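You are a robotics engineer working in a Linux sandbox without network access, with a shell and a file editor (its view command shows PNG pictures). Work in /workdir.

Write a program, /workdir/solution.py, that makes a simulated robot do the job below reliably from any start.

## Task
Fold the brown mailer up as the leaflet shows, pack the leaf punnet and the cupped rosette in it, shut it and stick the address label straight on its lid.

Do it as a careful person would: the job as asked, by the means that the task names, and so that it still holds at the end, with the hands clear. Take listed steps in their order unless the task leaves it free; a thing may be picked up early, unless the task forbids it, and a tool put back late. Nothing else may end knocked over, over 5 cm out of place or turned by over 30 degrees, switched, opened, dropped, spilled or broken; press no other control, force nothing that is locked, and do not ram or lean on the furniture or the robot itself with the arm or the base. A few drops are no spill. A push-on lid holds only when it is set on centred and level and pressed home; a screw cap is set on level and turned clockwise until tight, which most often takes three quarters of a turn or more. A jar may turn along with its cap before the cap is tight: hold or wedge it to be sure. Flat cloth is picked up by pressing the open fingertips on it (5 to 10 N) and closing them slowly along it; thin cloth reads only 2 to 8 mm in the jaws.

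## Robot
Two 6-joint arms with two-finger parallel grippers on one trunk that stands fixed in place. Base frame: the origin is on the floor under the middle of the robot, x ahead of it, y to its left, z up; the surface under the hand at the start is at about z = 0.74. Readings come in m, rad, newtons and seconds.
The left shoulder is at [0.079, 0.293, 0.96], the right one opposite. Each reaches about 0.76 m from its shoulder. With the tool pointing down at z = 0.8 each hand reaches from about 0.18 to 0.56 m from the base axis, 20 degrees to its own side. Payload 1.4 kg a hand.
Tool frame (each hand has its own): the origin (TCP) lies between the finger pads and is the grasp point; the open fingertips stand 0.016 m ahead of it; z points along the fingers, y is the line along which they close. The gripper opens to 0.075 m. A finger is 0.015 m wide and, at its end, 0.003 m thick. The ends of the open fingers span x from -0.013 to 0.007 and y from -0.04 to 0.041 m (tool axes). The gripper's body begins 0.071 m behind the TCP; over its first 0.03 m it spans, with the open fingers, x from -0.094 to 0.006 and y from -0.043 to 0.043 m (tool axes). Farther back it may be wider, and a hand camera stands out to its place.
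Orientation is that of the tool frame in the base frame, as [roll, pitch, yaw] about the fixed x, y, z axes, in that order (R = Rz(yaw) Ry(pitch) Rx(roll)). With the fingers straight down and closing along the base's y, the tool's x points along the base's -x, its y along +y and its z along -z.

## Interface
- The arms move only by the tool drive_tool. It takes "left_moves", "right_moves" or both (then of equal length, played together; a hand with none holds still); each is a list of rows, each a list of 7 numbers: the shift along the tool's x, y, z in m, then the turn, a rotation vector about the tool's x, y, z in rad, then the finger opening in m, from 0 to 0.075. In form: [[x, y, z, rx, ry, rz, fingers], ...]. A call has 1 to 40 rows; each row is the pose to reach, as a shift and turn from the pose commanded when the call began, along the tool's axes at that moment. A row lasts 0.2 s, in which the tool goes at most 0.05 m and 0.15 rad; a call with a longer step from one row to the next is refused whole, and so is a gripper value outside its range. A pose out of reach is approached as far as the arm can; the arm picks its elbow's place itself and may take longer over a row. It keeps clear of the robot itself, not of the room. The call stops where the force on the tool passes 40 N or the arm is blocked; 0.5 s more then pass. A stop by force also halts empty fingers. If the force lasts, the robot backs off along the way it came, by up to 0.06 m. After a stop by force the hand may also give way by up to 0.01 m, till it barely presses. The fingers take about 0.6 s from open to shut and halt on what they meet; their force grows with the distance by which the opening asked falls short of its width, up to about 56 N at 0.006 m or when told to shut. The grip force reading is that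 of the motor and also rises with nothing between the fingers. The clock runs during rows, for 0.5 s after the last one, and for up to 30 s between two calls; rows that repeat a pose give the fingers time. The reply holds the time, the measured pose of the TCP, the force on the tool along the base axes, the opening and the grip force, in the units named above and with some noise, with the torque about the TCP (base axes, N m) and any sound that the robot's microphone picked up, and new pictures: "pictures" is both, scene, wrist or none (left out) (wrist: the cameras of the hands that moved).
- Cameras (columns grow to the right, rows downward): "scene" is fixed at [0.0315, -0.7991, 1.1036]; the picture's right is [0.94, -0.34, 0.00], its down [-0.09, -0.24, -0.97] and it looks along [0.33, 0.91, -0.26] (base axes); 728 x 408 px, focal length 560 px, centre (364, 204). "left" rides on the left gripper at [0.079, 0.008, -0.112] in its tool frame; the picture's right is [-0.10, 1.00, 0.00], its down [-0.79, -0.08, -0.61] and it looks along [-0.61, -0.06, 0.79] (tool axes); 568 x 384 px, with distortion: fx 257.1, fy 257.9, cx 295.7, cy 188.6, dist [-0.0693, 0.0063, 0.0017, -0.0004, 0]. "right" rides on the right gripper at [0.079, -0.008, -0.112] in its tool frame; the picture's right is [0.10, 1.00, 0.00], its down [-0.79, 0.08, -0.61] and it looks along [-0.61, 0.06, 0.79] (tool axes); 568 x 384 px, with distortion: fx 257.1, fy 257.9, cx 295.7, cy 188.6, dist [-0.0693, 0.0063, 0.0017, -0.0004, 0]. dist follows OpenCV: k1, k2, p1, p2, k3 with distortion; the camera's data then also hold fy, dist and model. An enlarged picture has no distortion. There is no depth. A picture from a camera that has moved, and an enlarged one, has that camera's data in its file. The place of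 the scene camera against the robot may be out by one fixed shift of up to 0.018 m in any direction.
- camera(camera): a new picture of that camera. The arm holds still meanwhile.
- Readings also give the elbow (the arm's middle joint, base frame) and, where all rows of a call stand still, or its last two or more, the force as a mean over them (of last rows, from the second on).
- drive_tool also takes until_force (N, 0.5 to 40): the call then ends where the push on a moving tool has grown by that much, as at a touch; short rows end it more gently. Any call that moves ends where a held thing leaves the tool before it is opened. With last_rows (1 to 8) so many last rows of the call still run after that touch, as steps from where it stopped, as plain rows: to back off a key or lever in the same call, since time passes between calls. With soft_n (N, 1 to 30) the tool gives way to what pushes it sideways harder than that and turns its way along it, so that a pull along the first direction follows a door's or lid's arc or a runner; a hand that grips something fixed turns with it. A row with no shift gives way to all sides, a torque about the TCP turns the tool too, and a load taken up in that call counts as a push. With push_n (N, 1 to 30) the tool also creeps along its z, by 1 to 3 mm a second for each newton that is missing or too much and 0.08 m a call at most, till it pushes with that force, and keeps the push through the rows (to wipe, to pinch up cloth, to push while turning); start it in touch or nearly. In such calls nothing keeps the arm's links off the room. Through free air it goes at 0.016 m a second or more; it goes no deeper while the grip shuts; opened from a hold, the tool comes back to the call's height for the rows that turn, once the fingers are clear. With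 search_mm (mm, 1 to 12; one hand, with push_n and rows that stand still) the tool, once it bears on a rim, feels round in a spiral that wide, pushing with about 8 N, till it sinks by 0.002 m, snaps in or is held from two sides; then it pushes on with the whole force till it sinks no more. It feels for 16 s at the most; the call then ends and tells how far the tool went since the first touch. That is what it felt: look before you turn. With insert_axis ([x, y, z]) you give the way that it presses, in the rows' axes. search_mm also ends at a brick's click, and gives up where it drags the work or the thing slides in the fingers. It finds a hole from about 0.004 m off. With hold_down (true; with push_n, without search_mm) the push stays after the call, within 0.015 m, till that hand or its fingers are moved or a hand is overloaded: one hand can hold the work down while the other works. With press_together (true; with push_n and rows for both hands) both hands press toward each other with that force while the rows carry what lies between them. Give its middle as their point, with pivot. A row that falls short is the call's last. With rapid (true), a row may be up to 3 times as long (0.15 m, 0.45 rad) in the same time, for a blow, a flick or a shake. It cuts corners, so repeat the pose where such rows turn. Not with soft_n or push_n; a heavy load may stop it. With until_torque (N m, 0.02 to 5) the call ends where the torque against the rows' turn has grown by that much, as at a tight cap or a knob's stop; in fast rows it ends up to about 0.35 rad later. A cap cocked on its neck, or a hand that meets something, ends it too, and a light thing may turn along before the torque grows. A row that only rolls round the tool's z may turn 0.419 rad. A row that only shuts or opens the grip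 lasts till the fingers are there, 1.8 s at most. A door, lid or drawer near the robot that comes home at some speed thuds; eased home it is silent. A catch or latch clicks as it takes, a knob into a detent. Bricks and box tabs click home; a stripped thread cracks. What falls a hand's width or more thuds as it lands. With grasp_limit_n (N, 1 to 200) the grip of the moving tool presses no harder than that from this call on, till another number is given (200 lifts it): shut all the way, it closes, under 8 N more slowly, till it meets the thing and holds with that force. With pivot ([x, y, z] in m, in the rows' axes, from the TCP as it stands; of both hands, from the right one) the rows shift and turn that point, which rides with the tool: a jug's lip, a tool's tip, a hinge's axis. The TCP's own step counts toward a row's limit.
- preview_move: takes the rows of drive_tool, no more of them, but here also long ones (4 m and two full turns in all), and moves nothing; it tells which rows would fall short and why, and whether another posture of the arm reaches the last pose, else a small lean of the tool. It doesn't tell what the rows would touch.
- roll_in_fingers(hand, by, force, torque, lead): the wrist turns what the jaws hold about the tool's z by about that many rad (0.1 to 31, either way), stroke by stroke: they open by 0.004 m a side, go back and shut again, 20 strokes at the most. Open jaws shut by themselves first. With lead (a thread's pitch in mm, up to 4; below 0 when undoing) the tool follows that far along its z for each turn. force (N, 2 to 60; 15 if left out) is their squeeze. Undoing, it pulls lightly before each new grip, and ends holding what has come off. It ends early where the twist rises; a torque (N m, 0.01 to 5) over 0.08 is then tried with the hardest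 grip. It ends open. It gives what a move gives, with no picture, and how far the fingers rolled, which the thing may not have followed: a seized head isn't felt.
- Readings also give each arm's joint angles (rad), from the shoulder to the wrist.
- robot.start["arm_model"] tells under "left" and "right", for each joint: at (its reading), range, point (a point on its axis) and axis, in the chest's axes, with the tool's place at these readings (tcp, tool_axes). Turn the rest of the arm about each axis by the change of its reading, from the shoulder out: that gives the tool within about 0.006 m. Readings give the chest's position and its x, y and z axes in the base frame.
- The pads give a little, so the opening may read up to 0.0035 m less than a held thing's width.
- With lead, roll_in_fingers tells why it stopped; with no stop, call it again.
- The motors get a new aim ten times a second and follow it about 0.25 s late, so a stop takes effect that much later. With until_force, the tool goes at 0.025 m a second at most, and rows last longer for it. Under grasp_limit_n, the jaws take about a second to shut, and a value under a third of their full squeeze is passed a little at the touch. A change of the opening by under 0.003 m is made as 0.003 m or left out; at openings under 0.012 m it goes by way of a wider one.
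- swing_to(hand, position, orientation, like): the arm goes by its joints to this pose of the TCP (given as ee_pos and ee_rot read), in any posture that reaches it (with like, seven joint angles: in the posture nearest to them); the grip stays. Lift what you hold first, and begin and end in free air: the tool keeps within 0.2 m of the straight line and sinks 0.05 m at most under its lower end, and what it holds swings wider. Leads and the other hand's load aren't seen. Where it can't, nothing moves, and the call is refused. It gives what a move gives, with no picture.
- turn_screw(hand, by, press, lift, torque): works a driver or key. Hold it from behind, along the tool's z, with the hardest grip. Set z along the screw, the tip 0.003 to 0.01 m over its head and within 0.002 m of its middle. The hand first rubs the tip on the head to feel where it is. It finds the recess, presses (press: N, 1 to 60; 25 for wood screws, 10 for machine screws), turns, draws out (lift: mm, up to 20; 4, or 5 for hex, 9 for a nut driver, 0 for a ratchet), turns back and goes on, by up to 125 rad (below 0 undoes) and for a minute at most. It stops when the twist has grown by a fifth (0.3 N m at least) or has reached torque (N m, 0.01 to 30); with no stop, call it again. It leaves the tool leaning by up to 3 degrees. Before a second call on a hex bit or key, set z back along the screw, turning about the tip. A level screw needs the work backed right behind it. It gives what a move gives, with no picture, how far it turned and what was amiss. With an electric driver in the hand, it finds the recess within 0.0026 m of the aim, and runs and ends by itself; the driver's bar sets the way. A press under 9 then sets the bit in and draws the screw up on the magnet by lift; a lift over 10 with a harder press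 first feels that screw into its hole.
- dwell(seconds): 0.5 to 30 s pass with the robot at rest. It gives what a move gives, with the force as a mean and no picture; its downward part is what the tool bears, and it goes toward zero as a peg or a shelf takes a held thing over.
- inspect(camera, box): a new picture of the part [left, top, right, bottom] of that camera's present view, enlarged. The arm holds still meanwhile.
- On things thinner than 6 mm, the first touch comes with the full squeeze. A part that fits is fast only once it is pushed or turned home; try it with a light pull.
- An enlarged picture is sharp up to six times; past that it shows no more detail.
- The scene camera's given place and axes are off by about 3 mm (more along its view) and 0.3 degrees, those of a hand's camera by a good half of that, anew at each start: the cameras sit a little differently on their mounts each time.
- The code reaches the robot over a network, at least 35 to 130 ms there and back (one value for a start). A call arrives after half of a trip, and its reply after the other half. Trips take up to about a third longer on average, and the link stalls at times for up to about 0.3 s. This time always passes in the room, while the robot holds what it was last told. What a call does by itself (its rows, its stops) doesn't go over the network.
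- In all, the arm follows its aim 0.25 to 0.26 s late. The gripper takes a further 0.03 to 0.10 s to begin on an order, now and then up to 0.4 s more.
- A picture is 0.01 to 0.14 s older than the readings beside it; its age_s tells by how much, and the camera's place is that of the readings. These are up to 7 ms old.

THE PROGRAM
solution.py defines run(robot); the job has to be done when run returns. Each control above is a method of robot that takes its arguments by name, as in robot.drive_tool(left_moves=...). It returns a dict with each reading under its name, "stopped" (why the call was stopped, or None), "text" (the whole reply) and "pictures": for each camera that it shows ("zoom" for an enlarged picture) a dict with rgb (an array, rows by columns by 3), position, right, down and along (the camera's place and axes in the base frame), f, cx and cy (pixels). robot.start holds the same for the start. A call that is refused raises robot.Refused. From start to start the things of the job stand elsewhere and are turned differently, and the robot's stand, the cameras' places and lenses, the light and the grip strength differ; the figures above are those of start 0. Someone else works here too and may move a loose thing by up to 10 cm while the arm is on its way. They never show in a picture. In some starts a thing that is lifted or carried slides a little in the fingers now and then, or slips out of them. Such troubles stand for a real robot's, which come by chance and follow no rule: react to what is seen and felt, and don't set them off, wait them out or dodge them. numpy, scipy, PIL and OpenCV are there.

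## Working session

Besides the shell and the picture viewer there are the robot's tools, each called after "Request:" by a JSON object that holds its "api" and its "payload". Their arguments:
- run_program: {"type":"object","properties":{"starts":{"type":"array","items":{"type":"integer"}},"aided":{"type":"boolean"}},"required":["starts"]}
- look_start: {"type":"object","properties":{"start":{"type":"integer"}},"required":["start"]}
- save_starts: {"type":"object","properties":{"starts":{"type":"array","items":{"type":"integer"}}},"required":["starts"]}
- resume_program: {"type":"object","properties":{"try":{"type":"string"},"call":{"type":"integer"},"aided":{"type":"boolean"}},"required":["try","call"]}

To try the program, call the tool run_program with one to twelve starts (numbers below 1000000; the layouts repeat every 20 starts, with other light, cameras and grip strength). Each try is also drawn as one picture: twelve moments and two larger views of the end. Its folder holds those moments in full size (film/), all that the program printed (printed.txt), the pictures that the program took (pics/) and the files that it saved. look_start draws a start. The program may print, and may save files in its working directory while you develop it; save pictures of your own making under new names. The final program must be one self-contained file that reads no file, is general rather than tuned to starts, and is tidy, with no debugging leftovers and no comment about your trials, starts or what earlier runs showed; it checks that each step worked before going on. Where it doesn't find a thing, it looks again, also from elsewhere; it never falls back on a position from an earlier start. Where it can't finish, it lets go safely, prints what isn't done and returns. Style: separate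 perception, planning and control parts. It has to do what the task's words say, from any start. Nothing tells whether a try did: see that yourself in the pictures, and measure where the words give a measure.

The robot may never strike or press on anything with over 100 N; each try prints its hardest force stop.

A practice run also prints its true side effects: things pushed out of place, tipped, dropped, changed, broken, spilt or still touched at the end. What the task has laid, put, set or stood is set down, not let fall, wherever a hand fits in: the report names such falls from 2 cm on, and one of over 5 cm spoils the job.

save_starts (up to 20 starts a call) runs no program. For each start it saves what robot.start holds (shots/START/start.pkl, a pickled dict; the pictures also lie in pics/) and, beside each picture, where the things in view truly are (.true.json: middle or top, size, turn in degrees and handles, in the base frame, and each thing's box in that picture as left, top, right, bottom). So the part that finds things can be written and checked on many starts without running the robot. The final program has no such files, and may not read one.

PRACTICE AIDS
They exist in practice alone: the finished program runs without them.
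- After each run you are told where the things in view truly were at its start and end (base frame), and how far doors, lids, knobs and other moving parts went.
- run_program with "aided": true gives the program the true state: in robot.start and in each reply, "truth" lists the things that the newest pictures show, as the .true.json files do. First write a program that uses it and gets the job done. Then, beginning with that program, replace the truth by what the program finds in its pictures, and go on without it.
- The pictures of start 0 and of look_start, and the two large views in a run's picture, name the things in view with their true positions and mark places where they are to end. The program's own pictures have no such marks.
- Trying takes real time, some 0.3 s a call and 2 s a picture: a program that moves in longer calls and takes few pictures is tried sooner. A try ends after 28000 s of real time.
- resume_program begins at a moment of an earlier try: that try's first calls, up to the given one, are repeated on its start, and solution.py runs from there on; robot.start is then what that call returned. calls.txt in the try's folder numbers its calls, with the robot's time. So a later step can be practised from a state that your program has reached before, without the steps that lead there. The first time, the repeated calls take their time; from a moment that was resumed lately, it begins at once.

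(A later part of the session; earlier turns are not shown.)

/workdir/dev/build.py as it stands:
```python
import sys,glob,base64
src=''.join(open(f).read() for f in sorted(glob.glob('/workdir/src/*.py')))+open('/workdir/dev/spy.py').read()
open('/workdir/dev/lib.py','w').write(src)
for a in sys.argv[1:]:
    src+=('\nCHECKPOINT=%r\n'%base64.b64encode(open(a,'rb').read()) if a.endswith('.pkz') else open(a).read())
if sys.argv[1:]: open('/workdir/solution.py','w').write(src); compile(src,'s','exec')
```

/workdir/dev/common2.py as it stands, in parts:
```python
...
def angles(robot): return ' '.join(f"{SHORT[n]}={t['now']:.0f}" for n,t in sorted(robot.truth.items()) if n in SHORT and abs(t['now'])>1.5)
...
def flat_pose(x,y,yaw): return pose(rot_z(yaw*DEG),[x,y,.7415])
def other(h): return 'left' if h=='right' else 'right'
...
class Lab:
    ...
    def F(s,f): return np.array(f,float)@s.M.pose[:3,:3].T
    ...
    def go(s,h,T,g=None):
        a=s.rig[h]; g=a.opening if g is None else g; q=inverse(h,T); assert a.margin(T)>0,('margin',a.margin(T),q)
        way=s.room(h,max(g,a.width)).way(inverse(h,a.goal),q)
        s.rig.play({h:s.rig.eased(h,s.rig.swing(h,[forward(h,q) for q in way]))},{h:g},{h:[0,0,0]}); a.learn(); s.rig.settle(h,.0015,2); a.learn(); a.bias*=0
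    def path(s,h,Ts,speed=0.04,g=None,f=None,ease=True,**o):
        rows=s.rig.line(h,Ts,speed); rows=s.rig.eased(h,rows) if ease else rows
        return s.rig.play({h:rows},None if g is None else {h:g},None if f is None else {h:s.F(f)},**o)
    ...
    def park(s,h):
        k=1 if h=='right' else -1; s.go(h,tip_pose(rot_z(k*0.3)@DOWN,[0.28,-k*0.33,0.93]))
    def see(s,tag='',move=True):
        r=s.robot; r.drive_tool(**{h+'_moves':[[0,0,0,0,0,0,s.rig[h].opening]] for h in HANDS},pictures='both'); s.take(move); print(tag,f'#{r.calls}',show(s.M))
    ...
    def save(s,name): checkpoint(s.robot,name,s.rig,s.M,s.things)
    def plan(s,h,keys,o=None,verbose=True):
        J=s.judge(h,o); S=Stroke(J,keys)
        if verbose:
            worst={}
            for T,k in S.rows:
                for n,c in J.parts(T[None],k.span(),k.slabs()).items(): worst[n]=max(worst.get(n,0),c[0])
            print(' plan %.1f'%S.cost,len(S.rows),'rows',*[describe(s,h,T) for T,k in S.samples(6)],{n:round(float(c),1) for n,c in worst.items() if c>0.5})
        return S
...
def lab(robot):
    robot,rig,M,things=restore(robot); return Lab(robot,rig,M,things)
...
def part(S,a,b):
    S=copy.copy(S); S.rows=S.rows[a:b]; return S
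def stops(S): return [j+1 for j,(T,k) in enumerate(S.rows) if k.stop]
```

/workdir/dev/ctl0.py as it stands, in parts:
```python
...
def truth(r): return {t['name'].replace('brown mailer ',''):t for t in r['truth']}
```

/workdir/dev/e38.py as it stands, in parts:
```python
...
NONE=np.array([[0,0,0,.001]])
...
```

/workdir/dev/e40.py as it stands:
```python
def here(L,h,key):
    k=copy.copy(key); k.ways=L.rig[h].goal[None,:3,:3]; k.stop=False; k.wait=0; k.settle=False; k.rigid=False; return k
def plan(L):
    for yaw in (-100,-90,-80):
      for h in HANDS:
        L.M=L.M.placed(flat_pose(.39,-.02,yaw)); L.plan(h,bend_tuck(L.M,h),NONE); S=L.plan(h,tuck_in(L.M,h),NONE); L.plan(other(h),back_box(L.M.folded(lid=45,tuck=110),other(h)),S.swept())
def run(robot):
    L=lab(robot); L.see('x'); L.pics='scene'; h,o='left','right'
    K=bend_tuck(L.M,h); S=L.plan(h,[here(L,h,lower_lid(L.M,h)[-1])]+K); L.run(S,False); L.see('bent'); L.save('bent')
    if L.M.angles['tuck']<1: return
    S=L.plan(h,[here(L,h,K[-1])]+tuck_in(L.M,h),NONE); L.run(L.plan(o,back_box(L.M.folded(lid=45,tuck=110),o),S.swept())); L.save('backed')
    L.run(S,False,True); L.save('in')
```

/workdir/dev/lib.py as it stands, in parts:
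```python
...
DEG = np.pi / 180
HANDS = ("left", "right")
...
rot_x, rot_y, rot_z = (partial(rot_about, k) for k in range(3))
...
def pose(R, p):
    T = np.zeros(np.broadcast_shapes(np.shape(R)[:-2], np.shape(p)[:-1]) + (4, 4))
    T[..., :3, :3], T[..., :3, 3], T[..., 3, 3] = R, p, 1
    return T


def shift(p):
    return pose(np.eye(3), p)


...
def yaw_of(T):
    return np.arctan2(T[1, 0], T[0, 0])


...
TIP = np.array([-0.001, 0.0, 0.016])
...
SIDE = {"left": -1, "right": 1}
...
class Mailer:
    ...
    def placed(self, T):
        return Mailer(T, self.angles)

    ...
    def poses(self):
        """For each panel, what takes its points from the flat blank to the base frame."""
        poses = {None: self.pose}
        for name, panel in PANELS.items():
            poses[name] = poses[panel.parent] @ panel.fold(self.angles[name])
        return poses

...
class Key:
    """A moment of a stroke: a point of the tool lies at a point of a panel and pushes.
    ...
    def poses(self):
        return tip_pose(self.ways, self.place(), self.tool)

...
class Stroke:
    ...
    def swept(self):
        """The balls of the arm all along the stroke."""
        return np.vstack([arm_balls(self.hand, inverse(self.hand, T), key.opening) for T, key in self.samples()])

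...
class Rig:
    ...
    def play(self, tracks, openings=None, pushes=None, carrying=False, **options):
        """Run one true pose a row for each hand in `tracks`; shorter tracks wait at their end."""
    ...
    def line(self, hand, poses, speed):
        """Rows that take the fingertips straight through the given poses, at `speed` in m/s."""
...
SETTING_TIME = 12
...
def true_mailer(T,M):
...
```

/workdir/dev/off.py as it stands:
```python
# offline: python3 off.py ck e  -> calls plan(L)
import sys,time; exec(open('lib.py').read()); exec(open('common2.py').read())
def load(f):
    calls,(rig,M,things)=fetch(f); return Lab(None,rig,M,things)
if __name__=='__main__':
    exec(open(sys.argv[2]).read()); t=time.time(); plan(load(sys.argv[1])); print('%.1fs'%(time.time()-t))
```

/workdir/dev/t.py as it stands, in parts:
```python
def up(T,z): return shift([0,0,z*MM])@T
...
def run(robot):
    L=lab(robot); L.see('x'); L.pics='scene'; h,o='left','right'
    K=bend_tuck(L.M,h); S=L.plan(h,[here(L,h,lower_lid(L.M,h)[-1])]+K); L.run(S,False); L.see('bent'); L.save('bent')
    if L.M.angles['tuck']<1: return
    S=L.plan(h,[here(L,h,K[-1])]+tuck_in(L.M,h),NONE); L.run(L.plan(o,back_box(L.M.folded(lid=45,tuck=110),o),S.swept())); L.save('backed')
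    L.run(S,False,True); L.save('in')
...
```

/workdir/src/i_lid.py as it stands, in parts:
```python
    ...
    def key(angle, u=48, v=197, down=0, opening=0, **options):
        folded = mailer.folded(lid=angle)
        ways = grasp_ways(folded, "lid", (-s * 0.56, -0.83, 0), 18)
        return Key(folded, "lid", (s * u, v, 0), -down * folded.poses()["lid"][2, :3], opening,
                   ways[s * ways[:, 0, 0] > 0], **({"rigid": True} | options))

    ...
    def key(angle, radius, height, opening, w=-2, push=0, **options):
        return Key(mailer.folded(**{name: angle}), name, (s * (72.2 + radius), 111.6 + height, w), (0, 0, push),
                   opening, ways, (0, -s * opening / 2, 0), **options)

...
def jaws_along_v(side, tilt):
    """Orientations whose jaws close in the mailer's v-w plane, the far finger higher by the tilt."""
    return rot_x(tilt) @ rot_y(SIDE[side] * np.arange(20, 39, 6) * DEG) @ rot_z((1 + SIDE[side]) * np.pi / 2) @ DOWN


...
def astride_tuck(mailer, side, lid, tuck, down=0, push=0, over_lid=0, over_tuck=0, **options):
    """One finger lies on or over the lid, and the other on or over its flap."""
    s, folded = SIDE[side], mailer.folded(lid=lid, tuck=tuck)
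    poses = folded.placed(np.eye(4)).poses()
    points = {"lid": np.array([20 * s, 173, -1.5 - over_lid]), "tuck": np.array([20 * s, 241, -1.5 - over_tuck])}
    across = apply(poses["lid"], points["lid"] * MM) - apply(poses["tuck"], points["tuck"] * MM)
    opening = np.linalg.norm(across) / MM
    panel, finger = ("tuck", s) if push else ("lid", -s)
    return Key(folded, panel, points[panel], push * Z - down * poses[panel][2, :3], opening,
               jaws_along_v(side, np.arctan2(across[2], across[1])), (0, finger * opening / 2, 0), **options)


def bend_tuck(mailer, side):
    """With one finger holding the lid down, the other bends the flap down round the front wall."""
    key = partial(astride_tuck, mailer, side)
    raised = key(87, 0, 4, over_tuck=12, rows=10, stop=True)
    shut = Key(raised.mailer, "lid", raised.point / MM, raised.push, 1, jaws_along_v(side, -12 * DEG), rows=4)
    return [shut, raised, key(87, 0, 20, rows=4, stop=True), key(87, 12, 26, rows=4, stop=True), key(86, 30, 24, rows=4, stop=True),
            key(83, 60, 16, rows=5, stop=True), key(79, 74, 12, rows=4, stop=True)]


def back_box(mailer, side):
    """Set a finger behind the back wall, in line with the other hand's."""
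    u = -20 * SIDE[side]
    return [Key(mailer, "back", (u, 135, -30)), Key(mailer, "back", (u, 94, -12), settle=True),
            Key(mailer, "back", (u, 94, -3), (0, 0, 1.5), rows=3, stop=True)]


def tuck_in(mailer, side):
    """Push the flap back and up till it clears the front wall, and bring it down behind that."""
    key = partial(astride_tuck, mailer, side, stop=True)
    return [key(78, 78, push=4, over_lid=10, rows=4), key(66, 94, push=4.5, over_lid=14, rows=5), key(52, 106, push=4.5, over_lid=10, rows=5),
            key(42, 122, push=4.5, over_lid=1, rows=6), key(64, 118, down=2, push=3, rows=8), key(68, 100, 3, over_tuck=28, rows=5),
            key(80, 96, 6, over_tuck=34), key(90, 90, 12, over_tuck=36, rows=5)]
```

```bash
cd /workdir/dev && sed -i 's/S=L.plan(h,\[here(L,h,K\[-1\])\]+tuck_in(L.M,h),NONE); L.run(L.plan(o,back_box(L.M.folded(lid=45,tuck=110),o),S.swept()))/S=L.plan(h,[here(L,h,K[-1])]+tuck_in(L.M,h),NONE); L.run(L.plan(o,back_box(L.M.folded(lid=45,tuck=110),o),S.swept()))/' e40.py && cat e38.py e39.py e40.py > t.py && python3 off.py ../runs/078_start1/ck_lid.pkz t.py | cut -c1-150; python3 build.py ../runs/078_start1/ck_lid.pkz common2.py e38.py e39.py e40.py
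```

```text
 plan 1.3 32 rows (3,161,33) (3,159,30) (1,164,23) (359,191,20) (356,219,26) (354,232,33) {}
 plan 3.3 37 rows (353,238,40) (354,230,36) (354,209,35) (354,226,37) (355,215,31) (354,232,34) {}
 plan 0.7 10 rows (135,347,24) (135,351,24) (135,358,26) (135,4,29) (135,10,35) (135,15,43) {}
 plan 1.0 32 rows (176,18,33) (176,20,30) (178,15,23) (180,348,20) (183,320,26) (185,307,33) {}
 plan 2.6 37 rows (186,301,40) (185,309,36) (184,326,31) (185,310,35) (184,324,31) (185,307,34) {}
 plan 3.3 10 rows (59,192,52) (59,191,50) (59,189,47) (59,186,43) (64,180,43) (74,172,48) {'stretch': 1.8}
 plan 1.1 32 rows (3,161,33) (3,159,30) (1,164,23) (359,191,20) (356,219,26) (354,232,33) {}
 plan 2.8 37 rows (353,238,40) (354,230,36) (354,209,35) (354,226,37) (355,215,31) (354,232,34) {}
 plan 0.9 10 rows (105,2,50) (105,2,50) (105,2,50) (105,2,50) (105,5,53) (105,10,60) {}
 plan 1.2 32 rows (176,18,33) (176,20,30) (178,15,23) (180,348,20) (183,320,26) (185,307,33) {}
 plan 3.1 37 rows (186,301,40) (185,309,36) (185,330,35) (185,313,37) (184,324,31) (185,307,34) {}
 plan 0.9 10 rows (75,185,41) (75,182,42) (75,178,44) (75,174,47) (75,172,48) (75,172,48) {}
 plan 1.0 32 rows (3,161,33) (3,159,30) (1,164,23) (359,191,20) (356,219,26) (354,232,33) {}
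 plan 2.4 37 rows (353,238,40) (354,230,36) (355,213,31) (354,229,35) (355,215,31) (354,232,34) {}
 plan 2.2 10 rows (119,342,46) (119,344,45) (119,348,42) (119,352,40) (115,358,42) (105,2,50) {'back': 0.7}
 plan 1.3 32 rows (176,18,33) (176,20,30) (178,15,23) (180,348,20) (183,320,26) (185,307,33) {}
 plan 3.6 37 rows (186,301,40) (185,305,35) (184,323,30) (185,310,35) (184,324,31) (185,307,34) {}
 plan 0.7 10 rows (74,172,48) (74,172,48) (74,172,48) (74,172,48) (74,172,48) (74,172,48) {}
9.6s
```

Request:
{"api": "resume_program", "payload": {"try": "078_start1", "call": 413, "aided": true}}

```text
start 1: the program ran to its end; ended at 1018 s after 8 calls; force stops 0; side effects: post box lid is still touched; post box flap is still touched; picture: runs/080_start1/film.png
truly, at the start (base frame, m): brown mailer middle [0.282, -0.097, 0.741], turned -84.0 degrees; leaf punnet middle [0.357, 0.23, 0.76], turned -59.0 degrees; brown mailer inside top [0.286, -0.096, 0.743], turned -84.0 degrees; cupped rosette middle [0.442, 0.282, 0.763], turned -59.0 degrees; address label middle [0.419, -0.427, 0.815], turned -106.0 degrees; brown mailer right back ear middle [0.371, -0.189, 0.741], turned to 0.0 degrees (shut 90.0, open 0.0); brown mailer right outer wall middle [0.294, -0.211, 0.741], turned to -0.0 degrees (shut 90.0, open 0.0); brown mailer left inner wall middle [0.264, 0.086, 0.741], turned to -0.0 degrees (shut 90.0, open 0.0); brown mailer right wall top middle [0.298, -0.246, 0.741], turned to -0.0 degrees (shut 90.0, open 0.0); brown mailer left wall top middle [0.267, 0.052, 0.741], turned to -0.0 degrees (shut 90.0, open 0.0); brown mailer back wall middle [0.363, -0.088, 0.741], turned to -0.0 degrees (shut 90.0, open 0.0); brown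 mailer right inner wall middle [0.301, -0.28, 0.741], turned to -0.0 degrees (shut 90.0, open 0.0); brown mailer right lid wing middle [0.45, -0.175, 0.741], turned to 0.0 degrees (shut 90.0, open 0.0); brown mailer left outer wall middle [0.271, 0.018, 0.741], turned to -0.0 degrees (shut 90.0, open 0.0); brown mailer left back ear middle [0.351, 0.012, 0.741], turned to 0.0 degrees (shut 90.0, open 0.0); brown mailer right front ear middle [0.214, -0.206, 0.741], turned to -0.0 degrees (shut 90.0, open 0.0)
truly, at the end (base frame, m): brown mailer middle [0.42, -0.017, 0.747], turned -100.0 degrees; address label middle [0.419, -0.427, 0.815], turned -106.0 degrees; brown mailer tuck flap middle [0.346, -0.004, 0.789], turned to 38.2 degrees (shut 90.0, open 0.0); brown mailer front wall middle [0.369, -0.008, 0.772], turned to 91.2 degrees (shut 90.0, open 0.0); brown mailer lid middle [0.412, -0.015, 0.811], turned to 86.7 degrees (shut 90.0, open 0.0); brown mailer left lid wing middle [0.427, 0.055, 0.789], turned to 91.7 degrees (shut 90.0, open 0.0); brown mailer left wall top middle [0.426, 0.064, 0.81], turned to 88.5 degrees (shut 90.0, open 0.0); brown mailer left outer wall middle [0.43, 0.066, 0.779], turned to 89.6 degrees (shut 90.0, open 0.0); brown mailer right lid wing middle [0.403, -0.084, 0.789], turned to 96.5 degrees (shut 90.0, open 0.0); brown mailer right wall top middle [0.399, -0.094, 0.809], turned to 94.3 degrees (shut 90.0, open 0.0); brown mailer back wall middle [0.463, -0.024, 0.784], turned to 91.2 degrees (shut 90.0, open 0.0); brown mailer right outer wall middle [0.402, -0.098, 0.779], turned to 89.6 degrees (shut 90.0, open 0.0); small brown potting board middle [0.4, 0.257, 0.746], turned -59.0 degrees; label feeder middle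 [0.464, -0.439, 0.777], turned -106.0 degrees; mailer leaflet middle [0.705, -0.034, 0.873], turned -87.0 degrees
truly, parts that move: brown mailer right back ear turns from 90 (shut) to 0 (open) degrees: 0 at the start, 0 to 0 on the way, 0 at the end; brown mailer right outer wall turns from 90 (shut) to 0 (open) degrees: -0 at the start, -0 to 89.6 on the way, 89.6 at the end; brown mailer left inner wall turns from 90 (shut) to 0 (open) degrees: -0 at the start, -0 to -0 on the way, -0 at the end; brown mailer right wall top turns from 90 (shut) to 0 (open) degrees: -0 at the start, -0 to 94.5 on the way, 94.3 at the end; brown mailer left wall top turns from 90 (shut) to 0 (open) degrees: -0 at the start, -0 to 88.7 on the way, 88.5 at the end; brown mailer back wall turns from 90 (shut) to 0 (open) degrees: -0 at the start, -0 to 91.3 on the way, 91.2 at the end; brown mailer right inner wall turns from 90 (shut) to 0 (open) degrees: -0 at the start, -0 to 85 on the way, 85 at the end; brown mailer right lid wing turns from 90 (shut) to 0 (open) degrees: 0 at the start, 0 to 96.5 on the way, 96.5 at the end
x #414 F=90 B=91 L=88 lw=92 rw=96 (404 -23 0 -98.6)
 plan 1.7 37 rows (359,179,11) (3,160,32) (2,157,28) (359,183,20) (357,215,24) (354,232,33) {}
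   [-20.  -1.  68.] [-20. -14.  66.] [-0.  5.  3.] 69 F=90 B=91 L=88 lw=92 rw=96 (420 -16 0 -99.3) 
   [-19.  -2.  68.] [-20. -14.  66.] [ 0.  2. 17.] 69 F=90 B=91 L=88 T=7 lw=92 rw=96 (420 -16 0 -99.3) 
   [-20.  -3.  67.] [-20. -14.  66.] [ 1.  2. 22.] 68 F=91 B=91 L=87 T=19 lw=92 rw=96 (420 -16 0 -99.3) 
   [-19.  -3.  68.] [-20. -14.  67.] [ 1.  4. 20.] 66 F=91 B=91 L=87 T=34 lw=92 rw=96 (420 -16 0 -99.2) 
   [-19. -15.  72.] [-20. -13.  70.] [ 0.  2. 16.] 61 F=91 B=91 L=87 T=37 lw=92 rw=96 (419 -16 6 -99.3) tilt u-0 v-7 
   [-19. -18.  72.] [-20. -13.  75.] [ 1.  0. 12.] 56 F=91 B=91 L=87 T=38 lw=92 rw=96 (420 -16 6 -99.8) tilt u0 v-7 
bent #421 F=91 B=91 L=87 T=38 lw=92 rw=96 (420 -17 6 -99.8) tilt u0 v-7
checkpoint bent call 421
```

```bash
cd /workdir && python3 - <<'E'
s=open('src/i_lid.py').read()
s=s.replace("""key(87, 12, 26, rows=4, stop=True), key(86, 30, 24, rows=4, stop=True),
            key(83, 60, 16, rows=5, stop=True), key(79, 74, 12, rows=4, stop=True)]""","""key(87, 12, 26, rows=4), key(87, 34, 24, rows=6, stop=True)]""")
s=s.replace("return [key(78, 78, push=4, over_lid=10, rows=4),","return [key(86, 42, push=4, over_lid=8, rows=5), key(83, 60, push=4.5, over_lid=12, rows=5), key(78, 78, push=4.5, over_lid=12, rows=5),\n           ")
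s=s.replace("push * Z - down","push * (Z - 0.3 * Y) - down")
open('src/i_lid.py','w').write(s)
E
cd dev; sed -i "s/if L.M.angles\['tuck'\]<1: return/if L.M.angles['tuck']<.4: return/" e40.py; python3 build.py ../runs/078_start1/ck_lid.pkz common2.py e38.py e39.py e40.py
```

```text
(no output)
```

Request:
{"api": "resume_program", "payload": {"try": "078_start1", "call": 413, "aided": true}}

```text
start 1: the program ran to its end; ended at 1048 s after 24 calls; force stops 1, the hardest at 43 N; side effects: post box lid is still touched; picture: runs/081_start1/film.png
truly, at the start (base frame, m): brown mailer middle [0.282, -0.097, 0.741], turned -84.0 degrees; leaf punnet middle [0.357, 0.23, 0.76], turned -59.0 degrees; brown mailer inside top [0.286, -0.096, 0.743], turned -84.0 degrees; cupped rosette middle [0.442, 0.282, 0.763], turned -59.0 degrees; address label middle [0.419, -0.427, 0.815], turned -106.0 degrees; brown mailer right back ear middle [0.371, -0.189, 0.741], turned to 0.0 degrees (shut 90.0, open 0.0); brown mailer right outer wall middle [0.294, -0.211, 0.741], turned to -0.0 degrees (shut 90.0, open 0.0); brown mailer left inner wall middle [0.264, 0.086, 0.741], turned to -0.0 degrees (shut 90.0, open 0.0); brown mailer right wall top middle [0.298, -0.246, 0.741], turned to -0.0 degrees (shut 90.0, open 0.0); brown mailer left wall top middle [0.267, 0.052, 0.741], turned to -0.0 degrees (shut 90.0, open 0.0); brown mailer back wall middle [0.363, -0.088, 0.741], turned to -0.0 degrees (shut 90.0, open 0.0); brown mailer right inner wall middle [0.301, -0.28, 0.741], turned to -0.0 degrees (shut 90.0, open 0.0); brown mailer right lid wing middle [0.45, -0.175, 0.741], turned to 0.0 degrees (shut 90.0, open 0.0); brown mailer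 left outer wall middle [0.271, 0.018, 0.741], turned to -0.0 degrees (shut 90.0, open 0.0); brown mailer left back ear middle [0.351, 0.012, 0.741], turned to 0.0 degrees (shut 90.0, open 0.0); brown mailer right front ear middle [0.214, -0.206, 0.741], turned to -0.0 degrees (shut 90.0, open 0.0)
truly, at the end (base frame, m): brown mailer middle [0.368, 0.004, 0.741], turned -89.0 degrees; address label middle [0.419, -0.427, 0.815], turned -106.0 degrees; brown mailer lid middle [0.369, 0.004, 0.805], turned to 89.0 degrees (shut 90.0, open 0.0); brown mailer back wall middle [0.417, 0.006, 0.773], turned to 89.9 degrees (shut 90.0, open 0.0); brown mailer left wall top middle [0.366, 0.085, 0.805], turned to 88.5 degrees (shut 90.0, open 0.0); brown mailer left lid wing middle [0.368, 0.076, 0.782], turned to 91.7 degrees (shut 90.0, open 0.0); brown mailer front wall middle [0.32, 0.003, 0.773], turned to 91.2 degrees (shut 90.0, open 0.0); brown mailer tuck flap middle [0.295, 0.003, 0.803], turned to 7.0 degrees (shut 90.0, open 0.0); brown mailer left outer wall middle [0.366, 0.088, 0.773], turned to 89.6 degrees (shut 90.0, open 0.0); brown mailer right wall top middle [0.37, -0.076, 0.804], turned to 94.3 degrees (shut 90.0, open 0.0); brown mailer right lid wing middle [0.371, -0.065, 0.783], turned to 96.4 degrees (shut 90.0, open 0.0); brown mailer right inner wall middle [0.37, -0.072, 0.773], turned to 85.1 degrees (shut 90.0, open 0.0); brown mailer right outer wall middle [0.37, -0.079, 0.773], turned to 89.6 degrees (shut 90.0, open 0.0); mailer leaflet middle [0.705, -0.034, 0.873], turned -87.0 degrees; small brown potting board middle [0.4, 0.257, 0.746], turned -59.0 degrees; label feeder middle [0.464, -0.439, 0.777], turned -106.0 degrees
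truly, parts that move: brown mailer right back ear turns from 90 (shut) to 0 (open) degrees: 0 at the start, 0 to 0 on the way, 0 at the end; brown mailer right outer wall turns from 90 (shut) to 0 (open) degrees: -0 at the start, -0 to 89.6 on the way, 89.6 at the end; brown mailer left inner wall turns from 90 (shut) to 0 (open) degrees: -0 at the start, -0 to 90.9 on the way, 90.9 at the end; brown mailer right wall top turns from 90 (shut) to 0 (open) degrees: -0 at the start, -0 to 94.5 on the way, 94.3 at the end; brown mailer left wall top turns from 90 (shut) to 0 (open) degrees: -0 at the start, -0 to 88.7 on the way, 88.5 at the end; brown mailer back wall turns from 90 (shut) to 0 (open) degrees: -0 at the start, -0 to 91.3 on the way, 89.9 at the end; brown mailer right inner wall turns from 90 (shut) to 0 (open) degrees: -0 at the start, -0 to 85.1 on the way, 85.1 at the end; brown mailer right lid wing turns from 90 (shut) to 0 (open) degrees: 0 at the start, 0 to 96.5 on the way, 96.4 at the end
x #414 F=90 B=91 L=88 lw=92 rw=96 (404 -23 0 -98.6)
 plan 1.4 30 rows (359,179,11) (3,161,33) (3,159,30) (1,164,23) (359,191,20) (357,216,25) {}
   [-21.   1.  68.] [-20. -14.  66.] [-0.  5.  3.] 69 F=90 B=91 L=88 lw=92 rw=96 (422 -16 0 -100.4) 
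   [-20.  -0.  68.] [-20. -14.  66.] [ 0.  2. 16.] 69 F=90 B=91 L=88 T=7 lw=92 rw=96 (422 -16 0 -100.4) 
   [-20.  -5.  69.] [-20. -14.  66.] [ 1.  4. 21.] 67 F=91 B=91 L=87 T=34 lw=92 rw=96 (422 -15 3 -100.4) tilt u-0 v-3 
bent #418 F=91 B=91 L=87 T=35 lw=92 rw=96 (422 -15 2 -100.4) tilt u0 v-3
checkpoint bent call 418
 plan 4.1 54 rows (359,218,25) (354,234,35) (353,237,39) (354,209,35) (354,233,37) (354,232,34) {}
 plan 0.8 10 rows (105,2,50) (105,2,50) (105,2,50) (105,2,50) (105,5,53) (105,10,60) {}
   [-20.  60.  45.] [-20.  60.  45.] [ 1. -1. -2.] 0 F=91 B=91 L=87 T=36 lw=92 rw=96 (421 -15 2 -100.4) tilt u0 v-2 
   [-20.  52.  43.] [-20.  51.  45.] [ 1. -3.  1.] 0 F=91 B=91 L=87 T=37 lw=92 rw=96 (421 -15 2 -100.3) tilt u0 v-2 
checkpoint backed call 427
   [-12. -81.  47.] [-20. -75.  46.] [ 3. -2.  2.] 66 F=91 B=91 L=87 T=39 lw=92 rw=96 (422 -14 5 -101.0) tilt u-0 v-6 [-23.  50.  47.]
   [-14. -76.  46.] [-20. -68.  45.] [ 2. -2.  3.] 66 F=91 B=91 L=86 T=45 lw=92 rw=96 (422 -13 3 -101.0) tilt u0 v-3 [-22.  51.  47.]
   [-15. -67.  48.] [-20. -60.  49.] [ 1. -3.  0.] 64 F=91 B=91 L=86 T=49 lw=92 rw=96 (426 -13 3 -101.5) tilt u-0 v-3 [-22.  55.  48.]
   [-13. -28.  86.] [-20. -52.  67.] [ 1. -0.  0.] 61 F=91 B=91 L=74 T=24 lw=92 rw=96 (417 -11 0 -100.4) [-22.  48.  48.]
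   [-17.  -2. 110.] [-20. -42.  87.] [-0. -3. -1.] 52 F=91 B=91 L=54 T=24 lw=92 rw=96 (411 -9 0 -99.2) [-23.  42.  50.]
   [-17.  12. 118.] [-20. -28.  98.] [-1. -3. -0.] 36 F=91 B=91 L=54 T=24 lw=92 rw=96 (410 -9 -0 -99.2) [-23.  42.  49.]
   [-16. -23.  82.] [-20. -38.  68.] [-1. -0.  2.] 36 F=91 B=91 L=73 T=24 lw=92 rw=96 (409 -8 0 -98.7) [-22.  41.  48.]
   [-20.  -0.  90.] [-20.  -9.  86.] [-1. -1.  2.] 70 F=91 B=91 L=87 T=24 lw=92 rw=96 (372 4 0 -90.0) [-23.  47.  49.]
   [-19.  -4.  99.] [-20. -13.  73.] [-3. -2. 23.] 74 F=91 B=91 L=88 T=14 lw=92 rw=96 (367 5 0 -88.8) [-22.  48.  49.]
  !! 437 stopped in row 5 (left hand): the force on the tool passed its limit at 43 N (the readings are from after the stop); the commanded pose is now the measured one []
   [-20.  -4. 106.] [-20. -14.  63.] [-1. -4.  9.] 75 F=91 B=90 L=89 T=7 lw=92 rw=96 (368 4 0 -88.8) [-22.  50.  50.]
checkpoint in call 437
```

```bash
cd /workdir && python3 - <<'E'
s=open('src/i_lid.py').read()
a=s.index("    return [key(86, 42")
s=s[:a]+'''    return [key(86, 44, push=8, over_lid=8, rows=5), key(83, 60, push=9, over_lid=12, rows=5), key(78, 78, push=9, over_lid=12, rows=5),
            key(66, 94, push=9, over_lid=14, rows=5), key(52, 106, push=8.5, over_lid=10, rows=5),
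            key(42, 122, push=8, over_lid=1, rows=6), key(64, 118, down=2, push=6, rows=8), key(68, 100, 3, over_tuck=28, rows=5),
            key(80, 96, 6, over_tuck=34), key(90, 90, 12, over_tuck=36, rows=5)]
'''
s=s.replace("np.array([20 * s, 241, -1.5 - over_tuck])","np.array([20 * s, 245 if push else 241, -1.5 - over_tuck])")
open('src/i_lid.py','w').write(s)
E
cd dev; cat > e41.py <<'E'
def run(robot):
    L=lab(robot); L.see('x'); L.pics='scene'; h,o='left','right'; L.M=L.M.placed(flat_pose(*L.M.pose[:2,3],yaw_of(L.M.pose)/DEG))
    K=bend_tuck(L.M,h); S=L.plan(h,[here(L,h,K[-1])]+tuck_in(L.M,h),NONE); n=stops(S)
    L.run(part(S,0,n[6]),False,True); L.save('in')
    if true_mailer(L.robot.truth,L.M).angles['tuck']>1.5: L.run(part(S,n[6],None),False,True); L.save('shut')
E
python3 build.py ../runs/081_start1/ck_backed.pkz common2.py e38.py e39.py e40.py e41.py
```

```text
(no output)
```

Request:
{"api": "resume_program", "payload": {"try": "081_start1", "call": 427, "aided": true}}

```text
start 1: the program ran to its end; ended at 1045 s after 8 calls; force stops 0; side effects: post box lid is still touched; picture: runs/082_start1/film.png
truly, at the start (base frame, m): brown mailer middle [0.282, -0.097, 0.741], turned -84.0 degrees; leaf punnet middle [0.357, 0.23, 0.76], turned -59.0 degrees; brown mailer inside top [0.286, -0.096, 0.743], turned -84.0 degrees; cupped rosette middle [0.442, 0.282, 0.763], turned -59.0 degrees; address label middle [0.419, -0.427, 0.815], turned -106.0 degrees; brown mailer right back ear middle [0.371, -0.189, 0.741], turned to 0.0 degrees (shut 90.0, open 0.0); brown mailer right outer wall middle [0.294, -0.211, 0.741], turned to -0.0 degrees (shut 90.0, open 0.0); brown mailer left inner wall middle [0.264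, 0.086, 0.741], turned to -0.0 degrees (shut 90.0, open 0.0); brown mailer right wall top middle [0.298, -0.246, 0.741], turned to -0.0 degrees (shut 90.0, open 0.0); brown mailer left wall top middle [0.267, 0.052, 0.741], turned to -0.0 degrees (shut 90.0, open 0.0); brown mailer back wall middle [0.363, -0.088, 0.741], turned to -0.0 degrees (shut 90.0, open 0.0); brown mailer right inner wall middle [0.301, -0.28, 0.741], turned to -0.0 degrees (shut 90.0, open 0.0); brown mailer right lid wing middle [0.45, -0.175, 0.741], turned to 0.0 degrees (shut 90.0, open 0.0); brown mailer left outer wall middle [0.271, 0.018, 0.741], turned to -0.0 degrees (shut 90.0, open 0.0); brown mailer left back ear middle [0.351, 0.012, 0.741], turned to 0.0 degrees (shut 90.0, open 0.0); brown mailer right front ear middle [0.214, -0.206, 0.741], turned to -0.0 degrees (shut 90.0, open 0.0)
truly, at the end (base frame, m): brown mailer middle [0.386, 0.02, 0.741], turned -107.0 degrees; address label middle [0.419, -0.427, 0.815], turned -106.0 degrees; brown mailer back wall middle [0.432, 0.005, 0.773], turned to 91.0 degrees (shut 90.0, open 0.0); brown mailer lid middle [0.394, 0.017, 0.83], turned to 55.9 degrees (shut 90.0, open 0.0); brown mailer right lid wing middle [0.362, -0.046, 0.811], turned to 96.4 degrees (shut 90.0, open 0.0); brown mailer left lid wing middle [0.404, 0.089, 0.811], turned to 91.6 degrees (shut 90.0, open 0.0); brown mailer right wall top middle [0.362, -0.057, 0.804], turned to 94.1 degrees (shut 90.0, open 0.0); brown mailer tuck flap middle [0.33, 0.037, 0.855], turned to 34.9 degrees (shut 90.0, open 0.0); brown mailer right inner wall middle [0.363, -0.053, 0.773], turned to 85.2 degrees (shut 90.0, open 0.0); brown mailer left wall top middle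 [0.41, 0.096, 0.805], turned to 88.3 degrees (shut 90.0, open 0.0); brown mailer right outer wall middle [0.361, -0.06, 0.773], turned to 89.6 degrees (shut 90.0, open 0.0); brown mailer left outer wall middle [0.411, 0.099, 0.773], turned to 89.6 degrees (shut 90.0, open 0.0); brown mailer front wall middle [0.34, 0.034, 0.773], turned to 90.6 degrees (shut 90.0, open 0.0); mailer leaflet middle [0.705, -0.034, 0.873], turned -87.0 degrees; small brown potting board middle [0.4, 0.257, 0.746], turned -59.0 degrees; label feeder middle [0.464, -0.439, 0.777], turned -106.0 degrees
truly, parts that move: brown mailer right back ear turns from 90 (shut) to 0 (open) degrees: 0 at the start, 0 to 0 on the way, 0 at the end; brown mailer right outer wall turns from 90 (shut) to 0 (open) degrees: -0 at the start, -0 to 89.6 on the way, 89.6 at the end; brown mailer left inner wall turns from 90 (shut) to 0 (open) degrees: -0 at the start, -0 to -0 on the way, -0 at the end; brown mailer right wall top turns from 90 (shut) to 0 (open) degrees: -0 at the start, -0 to 94.5 on the way, 94.1 at the end; brown mailer left wall top turns from 90 (shut) to 0 (open) degrees: -0 at the start, -0 to 88.7 on the way, 88.3 at the end; brown mailer back wall turns from 90 (shut) to 0 (open) degrees: -0 at the start, -0 to 91.3 on the way, 91 at the end; brown mailer right inner wall turns from 90 (shut) to 0 (open) degrees: -0 at the start, -0 to 85.2 on the way, 85.2 at the end; brown mailer right lid wing turns from 90 (shut) to 0 (open) degrees: 0 at the start, 0 to 96.5 on the way, 96.4 at the end
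x #428 F=91 B=91 L=87 T=38 lw=92 rw=96 (421 -15 2 -100.3) tilt u-0 v-2
 plan 4.7 57 rows (359,218,25) (354,235,36) (353,238,41) (353,212,37) (353,234,39) (354,232,34) {}
   [-12. -81.  41.] [-20. -77.  43.] [ 3. -3.  2.] 73 F=91 B=91 L=86 T=46 lw=92 rw=96 (421 -15 5 -100.4) tilt u0 v-5 [-22.  47.  51.]
   [-14. -79.  38.] [-20. -70.  42.] [ 3. -5.  1.] 73 F=91 B=91 L=86 T=54 lw=92 rw=96 (421 -14 7 -100.5) tilt u-0 v-8 [-23.  45.  53.]
   [-16. -75.  38.] [-20. -62.  45.] [ 1. -9.  3.] 68 F=91 B=91 L=85 T=60 lw=92 rw=96 (421 -12 5 -101.0) tilt u-0 v-6 [-23.  46.  53.]
   [-32. -64.  49.] [-20. -54.  63.] [ -1. -10.  -4.] 64 F=91 B=91 L=84 T=66 lw=92 rw=96 (421 -3 3 -110.5) tilt u1 v-1 [-21.  49.  53.]
   [-20.  16. 126.] [-20. -43.  84.] [-2. -2.  0.] 54 F=91 B=91 L=54 T=35 lw=92 rw=96 (389 19 0 -107.6) [-27.  16.  53.]
   [-17.  34. 140.] [-20. -29.  95.] [-1. -3. -0.] 38 F=91 B=91 L=54 T=35 lw=92 rw=96 (386 20 0 -107.4) [-25.  14.  52.]
   [-17.  -9.  91.] [-20. -38.  64.] [1. 1. 3.] 38 F=91 B=91 L=56 T=35 lw=92 rw=96 (386 20 -0 -107.5) [-25.  16.  52.]
checkpoint in call 435
```

```bash
cd /workdir
python3 - <<'E'
s=open('src/i_lid.py').read()
a=s.index("def back_box")
s=s[:a]+'''def back_box(mailer, side):
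    """Set a finger behind the back wall, in line with the other hand's."""
    u = -20 * SIDE[side]
    return [Key(mailer, "back", (u, 135, -35)), Key(mailer, "back", (u, 101, -12), settle=True),
            Key(mailer, "back", (u, 101, -4), rows=3, stop=True)]


def fold_tuck(mailer, side):
    """Push the end of the bent flap toward the lid's hinge, so that it folds far round and the lid stays up."""
    s, start = SIDE[side], (mailer.angles["lid"] / DEG, mailer.angles["tuck"] / DEG)

    def key(lid, tuck, tilt, push=0, dip=0, clear=0, **options):
        folded = mailer.folded(lid=lid, tuck=tuck)
        force = push * rot_x(-dip * DEG)[:, 1] @ folded.placed(np.eye(4)).poses()["tuck"][:3, :3]
        return Key(folded, "tuck", (20 * s, 265, -1.5), force, 0, jaws_along_v(side, tilt * DEG),
                   (0, -s * (4.5 + clear), -14), **options)

    sweep = [key(*stage, rows=5, stop=True) for stage in ((60, 32, -8, 6, 20), (66, 46, -4, 8, 12), (69, 62, 0, 6.5, 5), (64, 80, 8, 5.5, 5),
                                               (52, 96, 14, 5, 5), (38, 106, 18, 5, 12)) if stage[1] > start[1] + 5]
    return [key(*start, -8, clear=30), key(*start, -8, clear=6, settle=True), key(*start, -8, 1.5, 20, rows=3, stop=True), *sweep,
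            key(36, 128, 24, 5, 10, rows=6), key(36, 128, 24, 5, 10, rows=2, wait=SETTING_TIME),
            key(38, 100, 16, 2, 10, rows=6), key(42, 76, 10, rows=6, stop=True), key(42, 76, 10, clear=25)]


def tuck_in(mailer, side):
    """With the jaws astride, press the flap in till it will clear the front wall, and bring it down behind that."""
    key = partial(astride_tuck, mailer, side, stop=True)
    lid, tuck = mailer.angles["lid"] / DEG, mailer.angles["tuck"] / DEG
    return [key(lid, tuck, over_lid=30, over_tuck=30, stop=False), key(lid, tuck, over_lid=8, over_tuck=8, settle=True),
            key(44, 98, push=3, over_lid=5, rows=5), key(44, 122, push=5.5, over_lid=1, rows=6),
            key(64, 118, down=2, push=5, rows=8), key(66, 100, 3, over_tuck=14, rows=5)]
'''
open('src/i_lid.py','w').write(s)
E
cd dev; cat > e41.py <<'E'
def plan(L):
    for yaw in (-100,-90,-80):
      for h in HANDS:
        L.M=L.M.placed(flat_pose(.39,-.02,yaw)).folded(lid=54,tuck=20); S=L.plan(h,fold_tuck(L.M,h),NONE); S2=L.plan(h,tuck_in(L.M.folded(lid=44,tuck=77),h),NONE); L.plan(other(h),back_box(L.M.folded(lid=36,tuck=110),other(h)),np.vstack([S.swept(),S2.swept()]))
def flat(L): L.M=L.M.placed(flat_pose(*L.M.pose[:2,3],yaw_of(L.M.pose)/DEG))
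def run(robot):
    L=lab(robot); L.see('x'); L.pics='scene'; h,o='left','right'; flat(L); a=L.rig[h]
    S=L.plan(h,[here(L,h,astride_tuck(L.M,h,87,34,24)),astride_tuck(L.M,h,87,10,3,over_tuck=8,rows=6),astride_tuck(L.M,h,65,15,over_lid=10,over_tuck=5),astride_tuck(L.M,h,50,15,over_lid=25,over_tuck=15)]); L.run(S,False); L.see('free')
    S=L.plan(h,fold_tuck(L.M,h),NONE); L.go(h,S.rows[0][0],0); L.run(L.plan(o,back_box(L.M.folded(lid=36,tuck=110),o),S.swept())); L.see('backed'); L.save('backed')
    L.run(S,False,True); L.see('folded'); L.save('folded')
    if L.M.angles['tuck']<1: return
    L.run(L.plan(h,tuck_in(L.M,h)),True,True); L.save('in')
E
python3 build.py && cat e38.py e39.py e40.py e41.py > t.py && python3 off.py ../runs/081_start1/ck_bent.pkz t.py | cut -c1-190; python3 build.py ../runs/081_start1/ck_bent.pkz common2.py e38.py e39.py e40.py e41.py
```

```text
 plan 1.2 56 rows (1,159,21) (1,162,20) (359,192,20) (356,219,26) (356,224,28) (358,205,22) {}
 plan 3.3 30 rows (1,172,38) (0,179,34) (356,206,29) (354,222,35) (352,238,43) (355,213,31) {}
 plan 0.7 9 rows (105,2,50) (105,2,50) (105,2,50) (105,2,50) (105,2,50) (105,2,50) {}
 plan 1.1 56 rows (178,20,21) (178,17,20) (180,347,20) (183,320,26) (183,315,28) (181,334,22) {}
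 plan 2.4 30 rows (178,9,32) (179,0,30) (183,333,29) (185,317,35) (187,301,43) (184,326,31) {}
 plan 1.8 9 rows (59,192,52) (59,190,53) (59,185,55) (59,182,57) (59,180,58) (59,180,58) {}
 plan 1.2 56 rows (1,159,21) (1,162,20) (359,192,20) (356,219,26) (356,224,28) (358,205,22) {}
 plan 2.7 30 rows (1,172,38) (0,179,36) (356,201,33) (354,222,35) (352,238,43) (355,213,31) {}
 plan 0.8 9 rows (119,2,50) (119,2,50) (119,2,50) (119,2,50) (119,2,50) (119,2,50) {}
 plan 1.2 56 rows (178,20,21) (178,17,20) (180,347,20) (183,320,26) (183,315,28) (181,334,22) {}
 plan 2.9 30 rows (178,9,32) (179,0,30) (183,333,29) (185,317,35) (187,301,43) (184,326,31) {}
 plan 1.0 9 rows (59,180,58) (59,179,56) (59,176,52) (59,174,50) (60,172,48) (60,172,48) {}
 plan 1.1 56 rows (1,159,21) (1,162,20) (359,192,20) (356,219,26) (356,224,28) (358,205,22) {}
 plan 2.2 30 rows (1,170,32) (0,179,30) (356,206,29) (354,222,35) (352,238,43) (355,213,31) {}
 plan 1.4 9 rows (119,358,66) (119,358,62) (119,0,56) (119,1,53) (119,2,50) (119,2,50) {}
 plan 1.3 56 rows (178,20,21) (178,17,20) (180,347,20) (183,320,26) (183,315,28) (181,334,22) {}
 plan 3.5 31 rows (178,9,32) (180,356,29) (183,330,30) (186,314,36) (187,299,44) (184,326,31) {}
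 plan 0.6 9 rows (74,172,48) (74,172,48) (74,172,48) (74,172,48) (74,172,48) (74,172,48) {}
14.7s
```

Request:
{"api": "resume_program", "payload": {"try": "081_start1", "call": 418, "aided": true}}

```text
start 1: the program ran to its end; ended at 1097 s after 44 calls; force stops 0; side effects: post box lid is still touched; picture: runs/083_start1/film.png
truly, at the start (base frame, m): brown mailer middle [0.282, -0.097, 0.741], turned -84.0 degrees; leaf punnet middle [0.357, 0.23, 0.76], turned -59.0 degrees; brown mailer inside top [0.286, -0.096, 0.743], turned -84.0 degrees; cupped rosette middle [0.442, 0.282, 0.763], turned -59.0 degrees; address label middle [0.419, -0.427, 0.815], turned -106.0 degrees; brown mailer right back ear middle [0.371, -0.189, 0.741], turned to 0.0 degrees (shut 90.0, open 0.0); brown mailer right outer wall middle [0.294, -0.211, 0.741], turned to -0.0 degrees (shut 90.0, open 0.0); brown mailer left inner wall middle [0.264, 0.086, 0.741], turned to -0.0 degrees (shut 90.0, open 0.0); brown mailer right wall top middle [0.298, -0.246, 0.741], turned to -0.0 degrees (shut 90.0, open 0.0); brown mailer left wall top middle [0.267, 0.052, 0.741], turned to -0.0 degrees (shut 90.0, open 0.0); brown mailer back wall middle [0.363, -0.088, 0.741], turned to -0.0 degrees (shut 90.0, open 0.0); brown mailer right inner wall middle [0.301, -0.28, 0.741], turned to -0.0 degrees (shut 90.0, open 0.0); brown mailer right lid wing middle [0.45, -0.175, 0.741], turned to 0.0 degrees (shut 90.0, open 0.0); brown mailer left outer wall middle [0.271, 0.018, 0.741], turned to -0.0 degrees (shut 90.0, open 0.0); brown mailer left back ear middle [0.351, 0.012, 0.741], turned to 0.0 degrees (shut 90.0, open 0.0); brown mailer right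 front ear middle [0.214, -0.206, 0.741], turned to -0.0 degrees (shut 90.0, open 0.0)
truly, at the end (base frame, m): brown mailer middle [0.395, -0.006, 0.741], turned -112.0 degrees; leaf punnet middle [0.382, -0.031, 0.751], turned -22.0 degrees; brown mailer inside top [0.398, -0.007, 0.743], turned -112.0 degrees; cupped rosette middle [0.418, 0.032, 0.754], turned -23.0 degrees; address label middle [0.419, -0.427, 0.815], turned -106.0 degrees; brown mailer tuck flap middle [0.357, 0.009, 0.819], turned to 108.8 degrees (shut 90.0, open 0.0); brown mailer lid middle [0.4, -0.008, 0.826], turned to 62.7 degrees (shut 90.0, open 0.0); brown mailer back wall middle [0.44, -0.024, 0.773], turned to 90.6 degrees (shut 90.0, open 0.0); brown mailer left lid wing middle [0.418, 0.062, 0.805], turned to 91.7 degrees (shut 90.0, open 0.0); brown mailer left wall top middle [0.425, 0.068, 0.805], turned to 88.2 degrees (shut 90.0, open 0.0); brown mailer front wall middle [0.349, 0.012, 0.773], turned to 90.3 degrees (shut 90.0, open 0.0); brown mailer left front ear middle [0.399, 0.079, 0.771], turned to 89.4 degrees (shut 90.0, open 0.0); brown mailer left outer wall middle [0.426, 0.071, 0.773], turned to 89.6 degrees (shut 90.0, open 0.0); brown mailer right lid wing middle [0.365, -0.069, 0.805], turned to 95.5 degrees (shut 90.0, open 0.0); brown mailer right wall top middle [0.364, -0.08, 0.804], turned to 94.1 degrees (shut 90.0, open 0.0); brown mailer right back ear middle [0.39, -0.09, 0.771], turned to 89.4 degrees (shut 90.0, open 0.0)
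truly, parts that move: brown mailer right back ear turns from 90 (shut) to 0 (open) degrees: 0 at the start, 0 to 89.4 on the way, 89.4 at the end; brown mailer right outer wall turns from 90 (shut) to 0 (open) degrees: -0 at the start, -0 to 89.6 on the way, 89.6 at the end; brown mailer left inner wall turns from 90 (shut) to 0 (open) degrees: -0 at the start, -0 to 91.1 on the way, 91.1 at the end; brown mailer right wall top turns from 90 (shut) to 0 (open) degrees: -0 at the start, -0 to 94.5 on the way, 94.1 at the end; brown mailer left wall top turns from 90 (shut) to 0 (open) degrees: -0 at the start, -0 to 88.7 on the way, 88.2 at the end; brown mailer back wall turns from 90 (shut) to 0 (open) degrees: -0 at the start, -0 to 91.3 on the way, 90.6 at the end; brown mailer right inner wall turns from 90 (shut) to 0 (open) degrees: -0 at the start, -0 to 85.3 on the way, 85.3 at the end; brown mailer right lid wing turns from 90 (shut) to 0 (open) degrees: 0 at the start, 0 to 96.5 on the way, 95.5 at the end
355,39) (119,355,39) (119,355,39) (119,355,39) (119,355,39) (119,355,39) {}
   [-17.  55.  48.] [-20.  60.  52.] [0. 0. 0.] 0 F=91 B=91 L=54 T=14 lw=92 rw=96 (428 -13 0 -102.3) 
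   [-18.  52.  54.] [-20.  52.  52.] [-2.  4. -1.] 0 F=91 B=91 L=54 T=14 lw=92 rw=96 (425 -13 0 -102.6) 
backed #433 F=91 B=91 L=54 T=14 lw=92 rw=96 (425 -13 0 -102.6)
checkpoint backed call 433
   [-21. -80. 139.] [-20. -81. 139.] [ 2.  3. -1.] 0 F=91 B=91 L=54 T=14 lw=92 rw=96 (425 -13 0 -102.6) [-19.  55.  54.]
   [-19. -84. 139.] [-20. -81. 139.] [-1. -6.  1.] 0 F=91 B=91 L=54 T=16 lw=92 rw=96 (424 -13 0 -102.6) [-19.  55.  54.]
   [-21. -94. 108.] [-20. -90. 108.] [-1. -5.  3.] 0 F=91 B=91 L=61 T=31 lw=92 rw=96 (425 -13 0 -102.6) [-20.  55.  54.]
   [-21. -74.  80.] [-20. -90.  79.] [ 1. -1. -0.] 0 F=91 B=91 L=50 T=88 lw=92 rw=96 (419 -13 -0 -102.8) [-18.  49.  54.]
   [-20. -63.  69.] [-20. -82.  58.] [ 0. -5.  6.] 0 F=90 B=89 L=53 T=115 lw=92 rw=96 (401 -10 2 -103.9) tilt u-0 v3 [-18.  37.  53.]
   [-20. -55.  67.] [-20. -69.  56.] [ 1. -2.  2.] 0 F=90 B=89 L=54 T=122 lw=92 rw=96 (402 -9 3 -104.9) tilt u-0 v3 [-18.  38.  53.]
   [-19. -36.  80.] [-20. -56.  71.] [ 1.  0. -1.] 0 F=90 B=89 L=42 T=138 lw=92 rw=96 (402 -9 3 -105.0) tilt u-0 v3 [-18.  38.  53.]
   [-18. -23. 100.] [-20. -43.  90.] [-1. -3. -1.] 0 F=90 B=89 L=33 T=141 lw=92 rw=96 (393 -5 13 -105.4) tilt u1 v13 [-18.  38.  53.]
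   [-19.  -3.  94.] [-21. -22.  83.] [ 1. -1.  2.] 0 F=90 B=89 L=32 T=163 lw=92 rw=96 (393 -0 12 -109.4) tilt u1 v13 [-18.  37.  53.]
   [-19. -64. 105.] [-20. -65. 106.] [ 0. -1. -2.] 0 F=90 B=89 L=38 T=101 lw=92 rw=96 (408 -10 0 -105.6) [-19.  46.  54.]
folded #450 F=90 B=89 L=43 T=100 lw=92 rw=96 (408 -10 0 -105.6)
checkpoint folded call 450
 plan 6.0 31 rows (358,183,38) (357,187,38) (355,198,38) (353,218,38) (352,239,42) (356,211,30) {'other arm': 2.2}
   [-21.  14. 114.] [-20.  15. 114.] [ 1.  4. -1.] 58 F=90 B=89 L=44 T=100 lw=92 rw=96 (410 -11 -0 -105.6) [-24.  63.  55.]
   [-21. -32. 101.] [-20. -40. 103.] [1. 3. 0.] 55 F=90 B=89 L=44 T=111 lw=92 rw=96 (413 -12 -0 -106.9) [-26.  62.  56.]
   [-19.   3. 114.] [-20. -26.  95.] [ 1.  2. -0.] 38 F=90 B=90 L=24 T=155 lw=92 rw=96 (400 -9 3 -111.0) tilt u0 v3 [-23.  53.  55.]
   [-18. -21.  80.] [-20. -35.  67.] [ 1. -1.  2.] 38 F=90 B=90 L=44 T=147 lw=92 rw=96 (398 -7 0 -113.0) [-22.  49.  55.]
   [-22.  -0.  88.] [-20.  -5.  90.] [-1. -2.  1.] 57 F=90 B=90 L=62 T=110 lw=92 rw=96 (395 -6 -0 -112.2) [-24.  61.  55.]
checkpoint in call 462
```

```bash
cd /workdir
cd dev; cat > e42.py <<'E'
def run(robot):
    L=lab(robot); L.see('x'); L.pics='scene'; h,o='left','right'; flat(L); a=L.rig[h]; b=L.rig[o]
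    key=partial(astride_tuck,L.M,h,stop=True)
    L.rig.play({o:L.rig.line(o,[shift(L.F([0,.02,0]))@b.goal],.05)},None,{o:[0,0,0]})
    def lidkey(lid,down,**k):
        f=L.M.folded(lid=lid,tuck=95); return Key(f,'lid',(-20,173,-1.5),-down*f.poses()['lid'][2,:3],57,jaws_along_v(h,-4*DEG),(0,28.5,0),stop=True,**k)
    S=L.plan(h,[here(L,h,key(64,110,3,over_tuck=14)),lidkey(75,3,rows=5),lidkey(86,5,rows=4),lidkey(90,10,rows=4),lidkey(90,18,rows=4),lidkey(88,0,rows=3)],NONE); L.run(S,False)
    L.path(h,[up(a.goal,50)]); L.see('up'); L.save('shut'); L.park(h); L.park(o); L.see('end'); robot.dwell(seconds=20); L.see('end')
    for n,t in L.robot.truth.items():
        if 'label' in n or n in('brown mailer','lid','tuck flap') or 'top' in n and 'wall' not in n: print(t)
    L.save('parked')
E
python3 build.py ../runs/083_start1/ck_in.pkz common2.py e38.py e39.py e40.py e41.py e42.py
```

```text
(no output)
```

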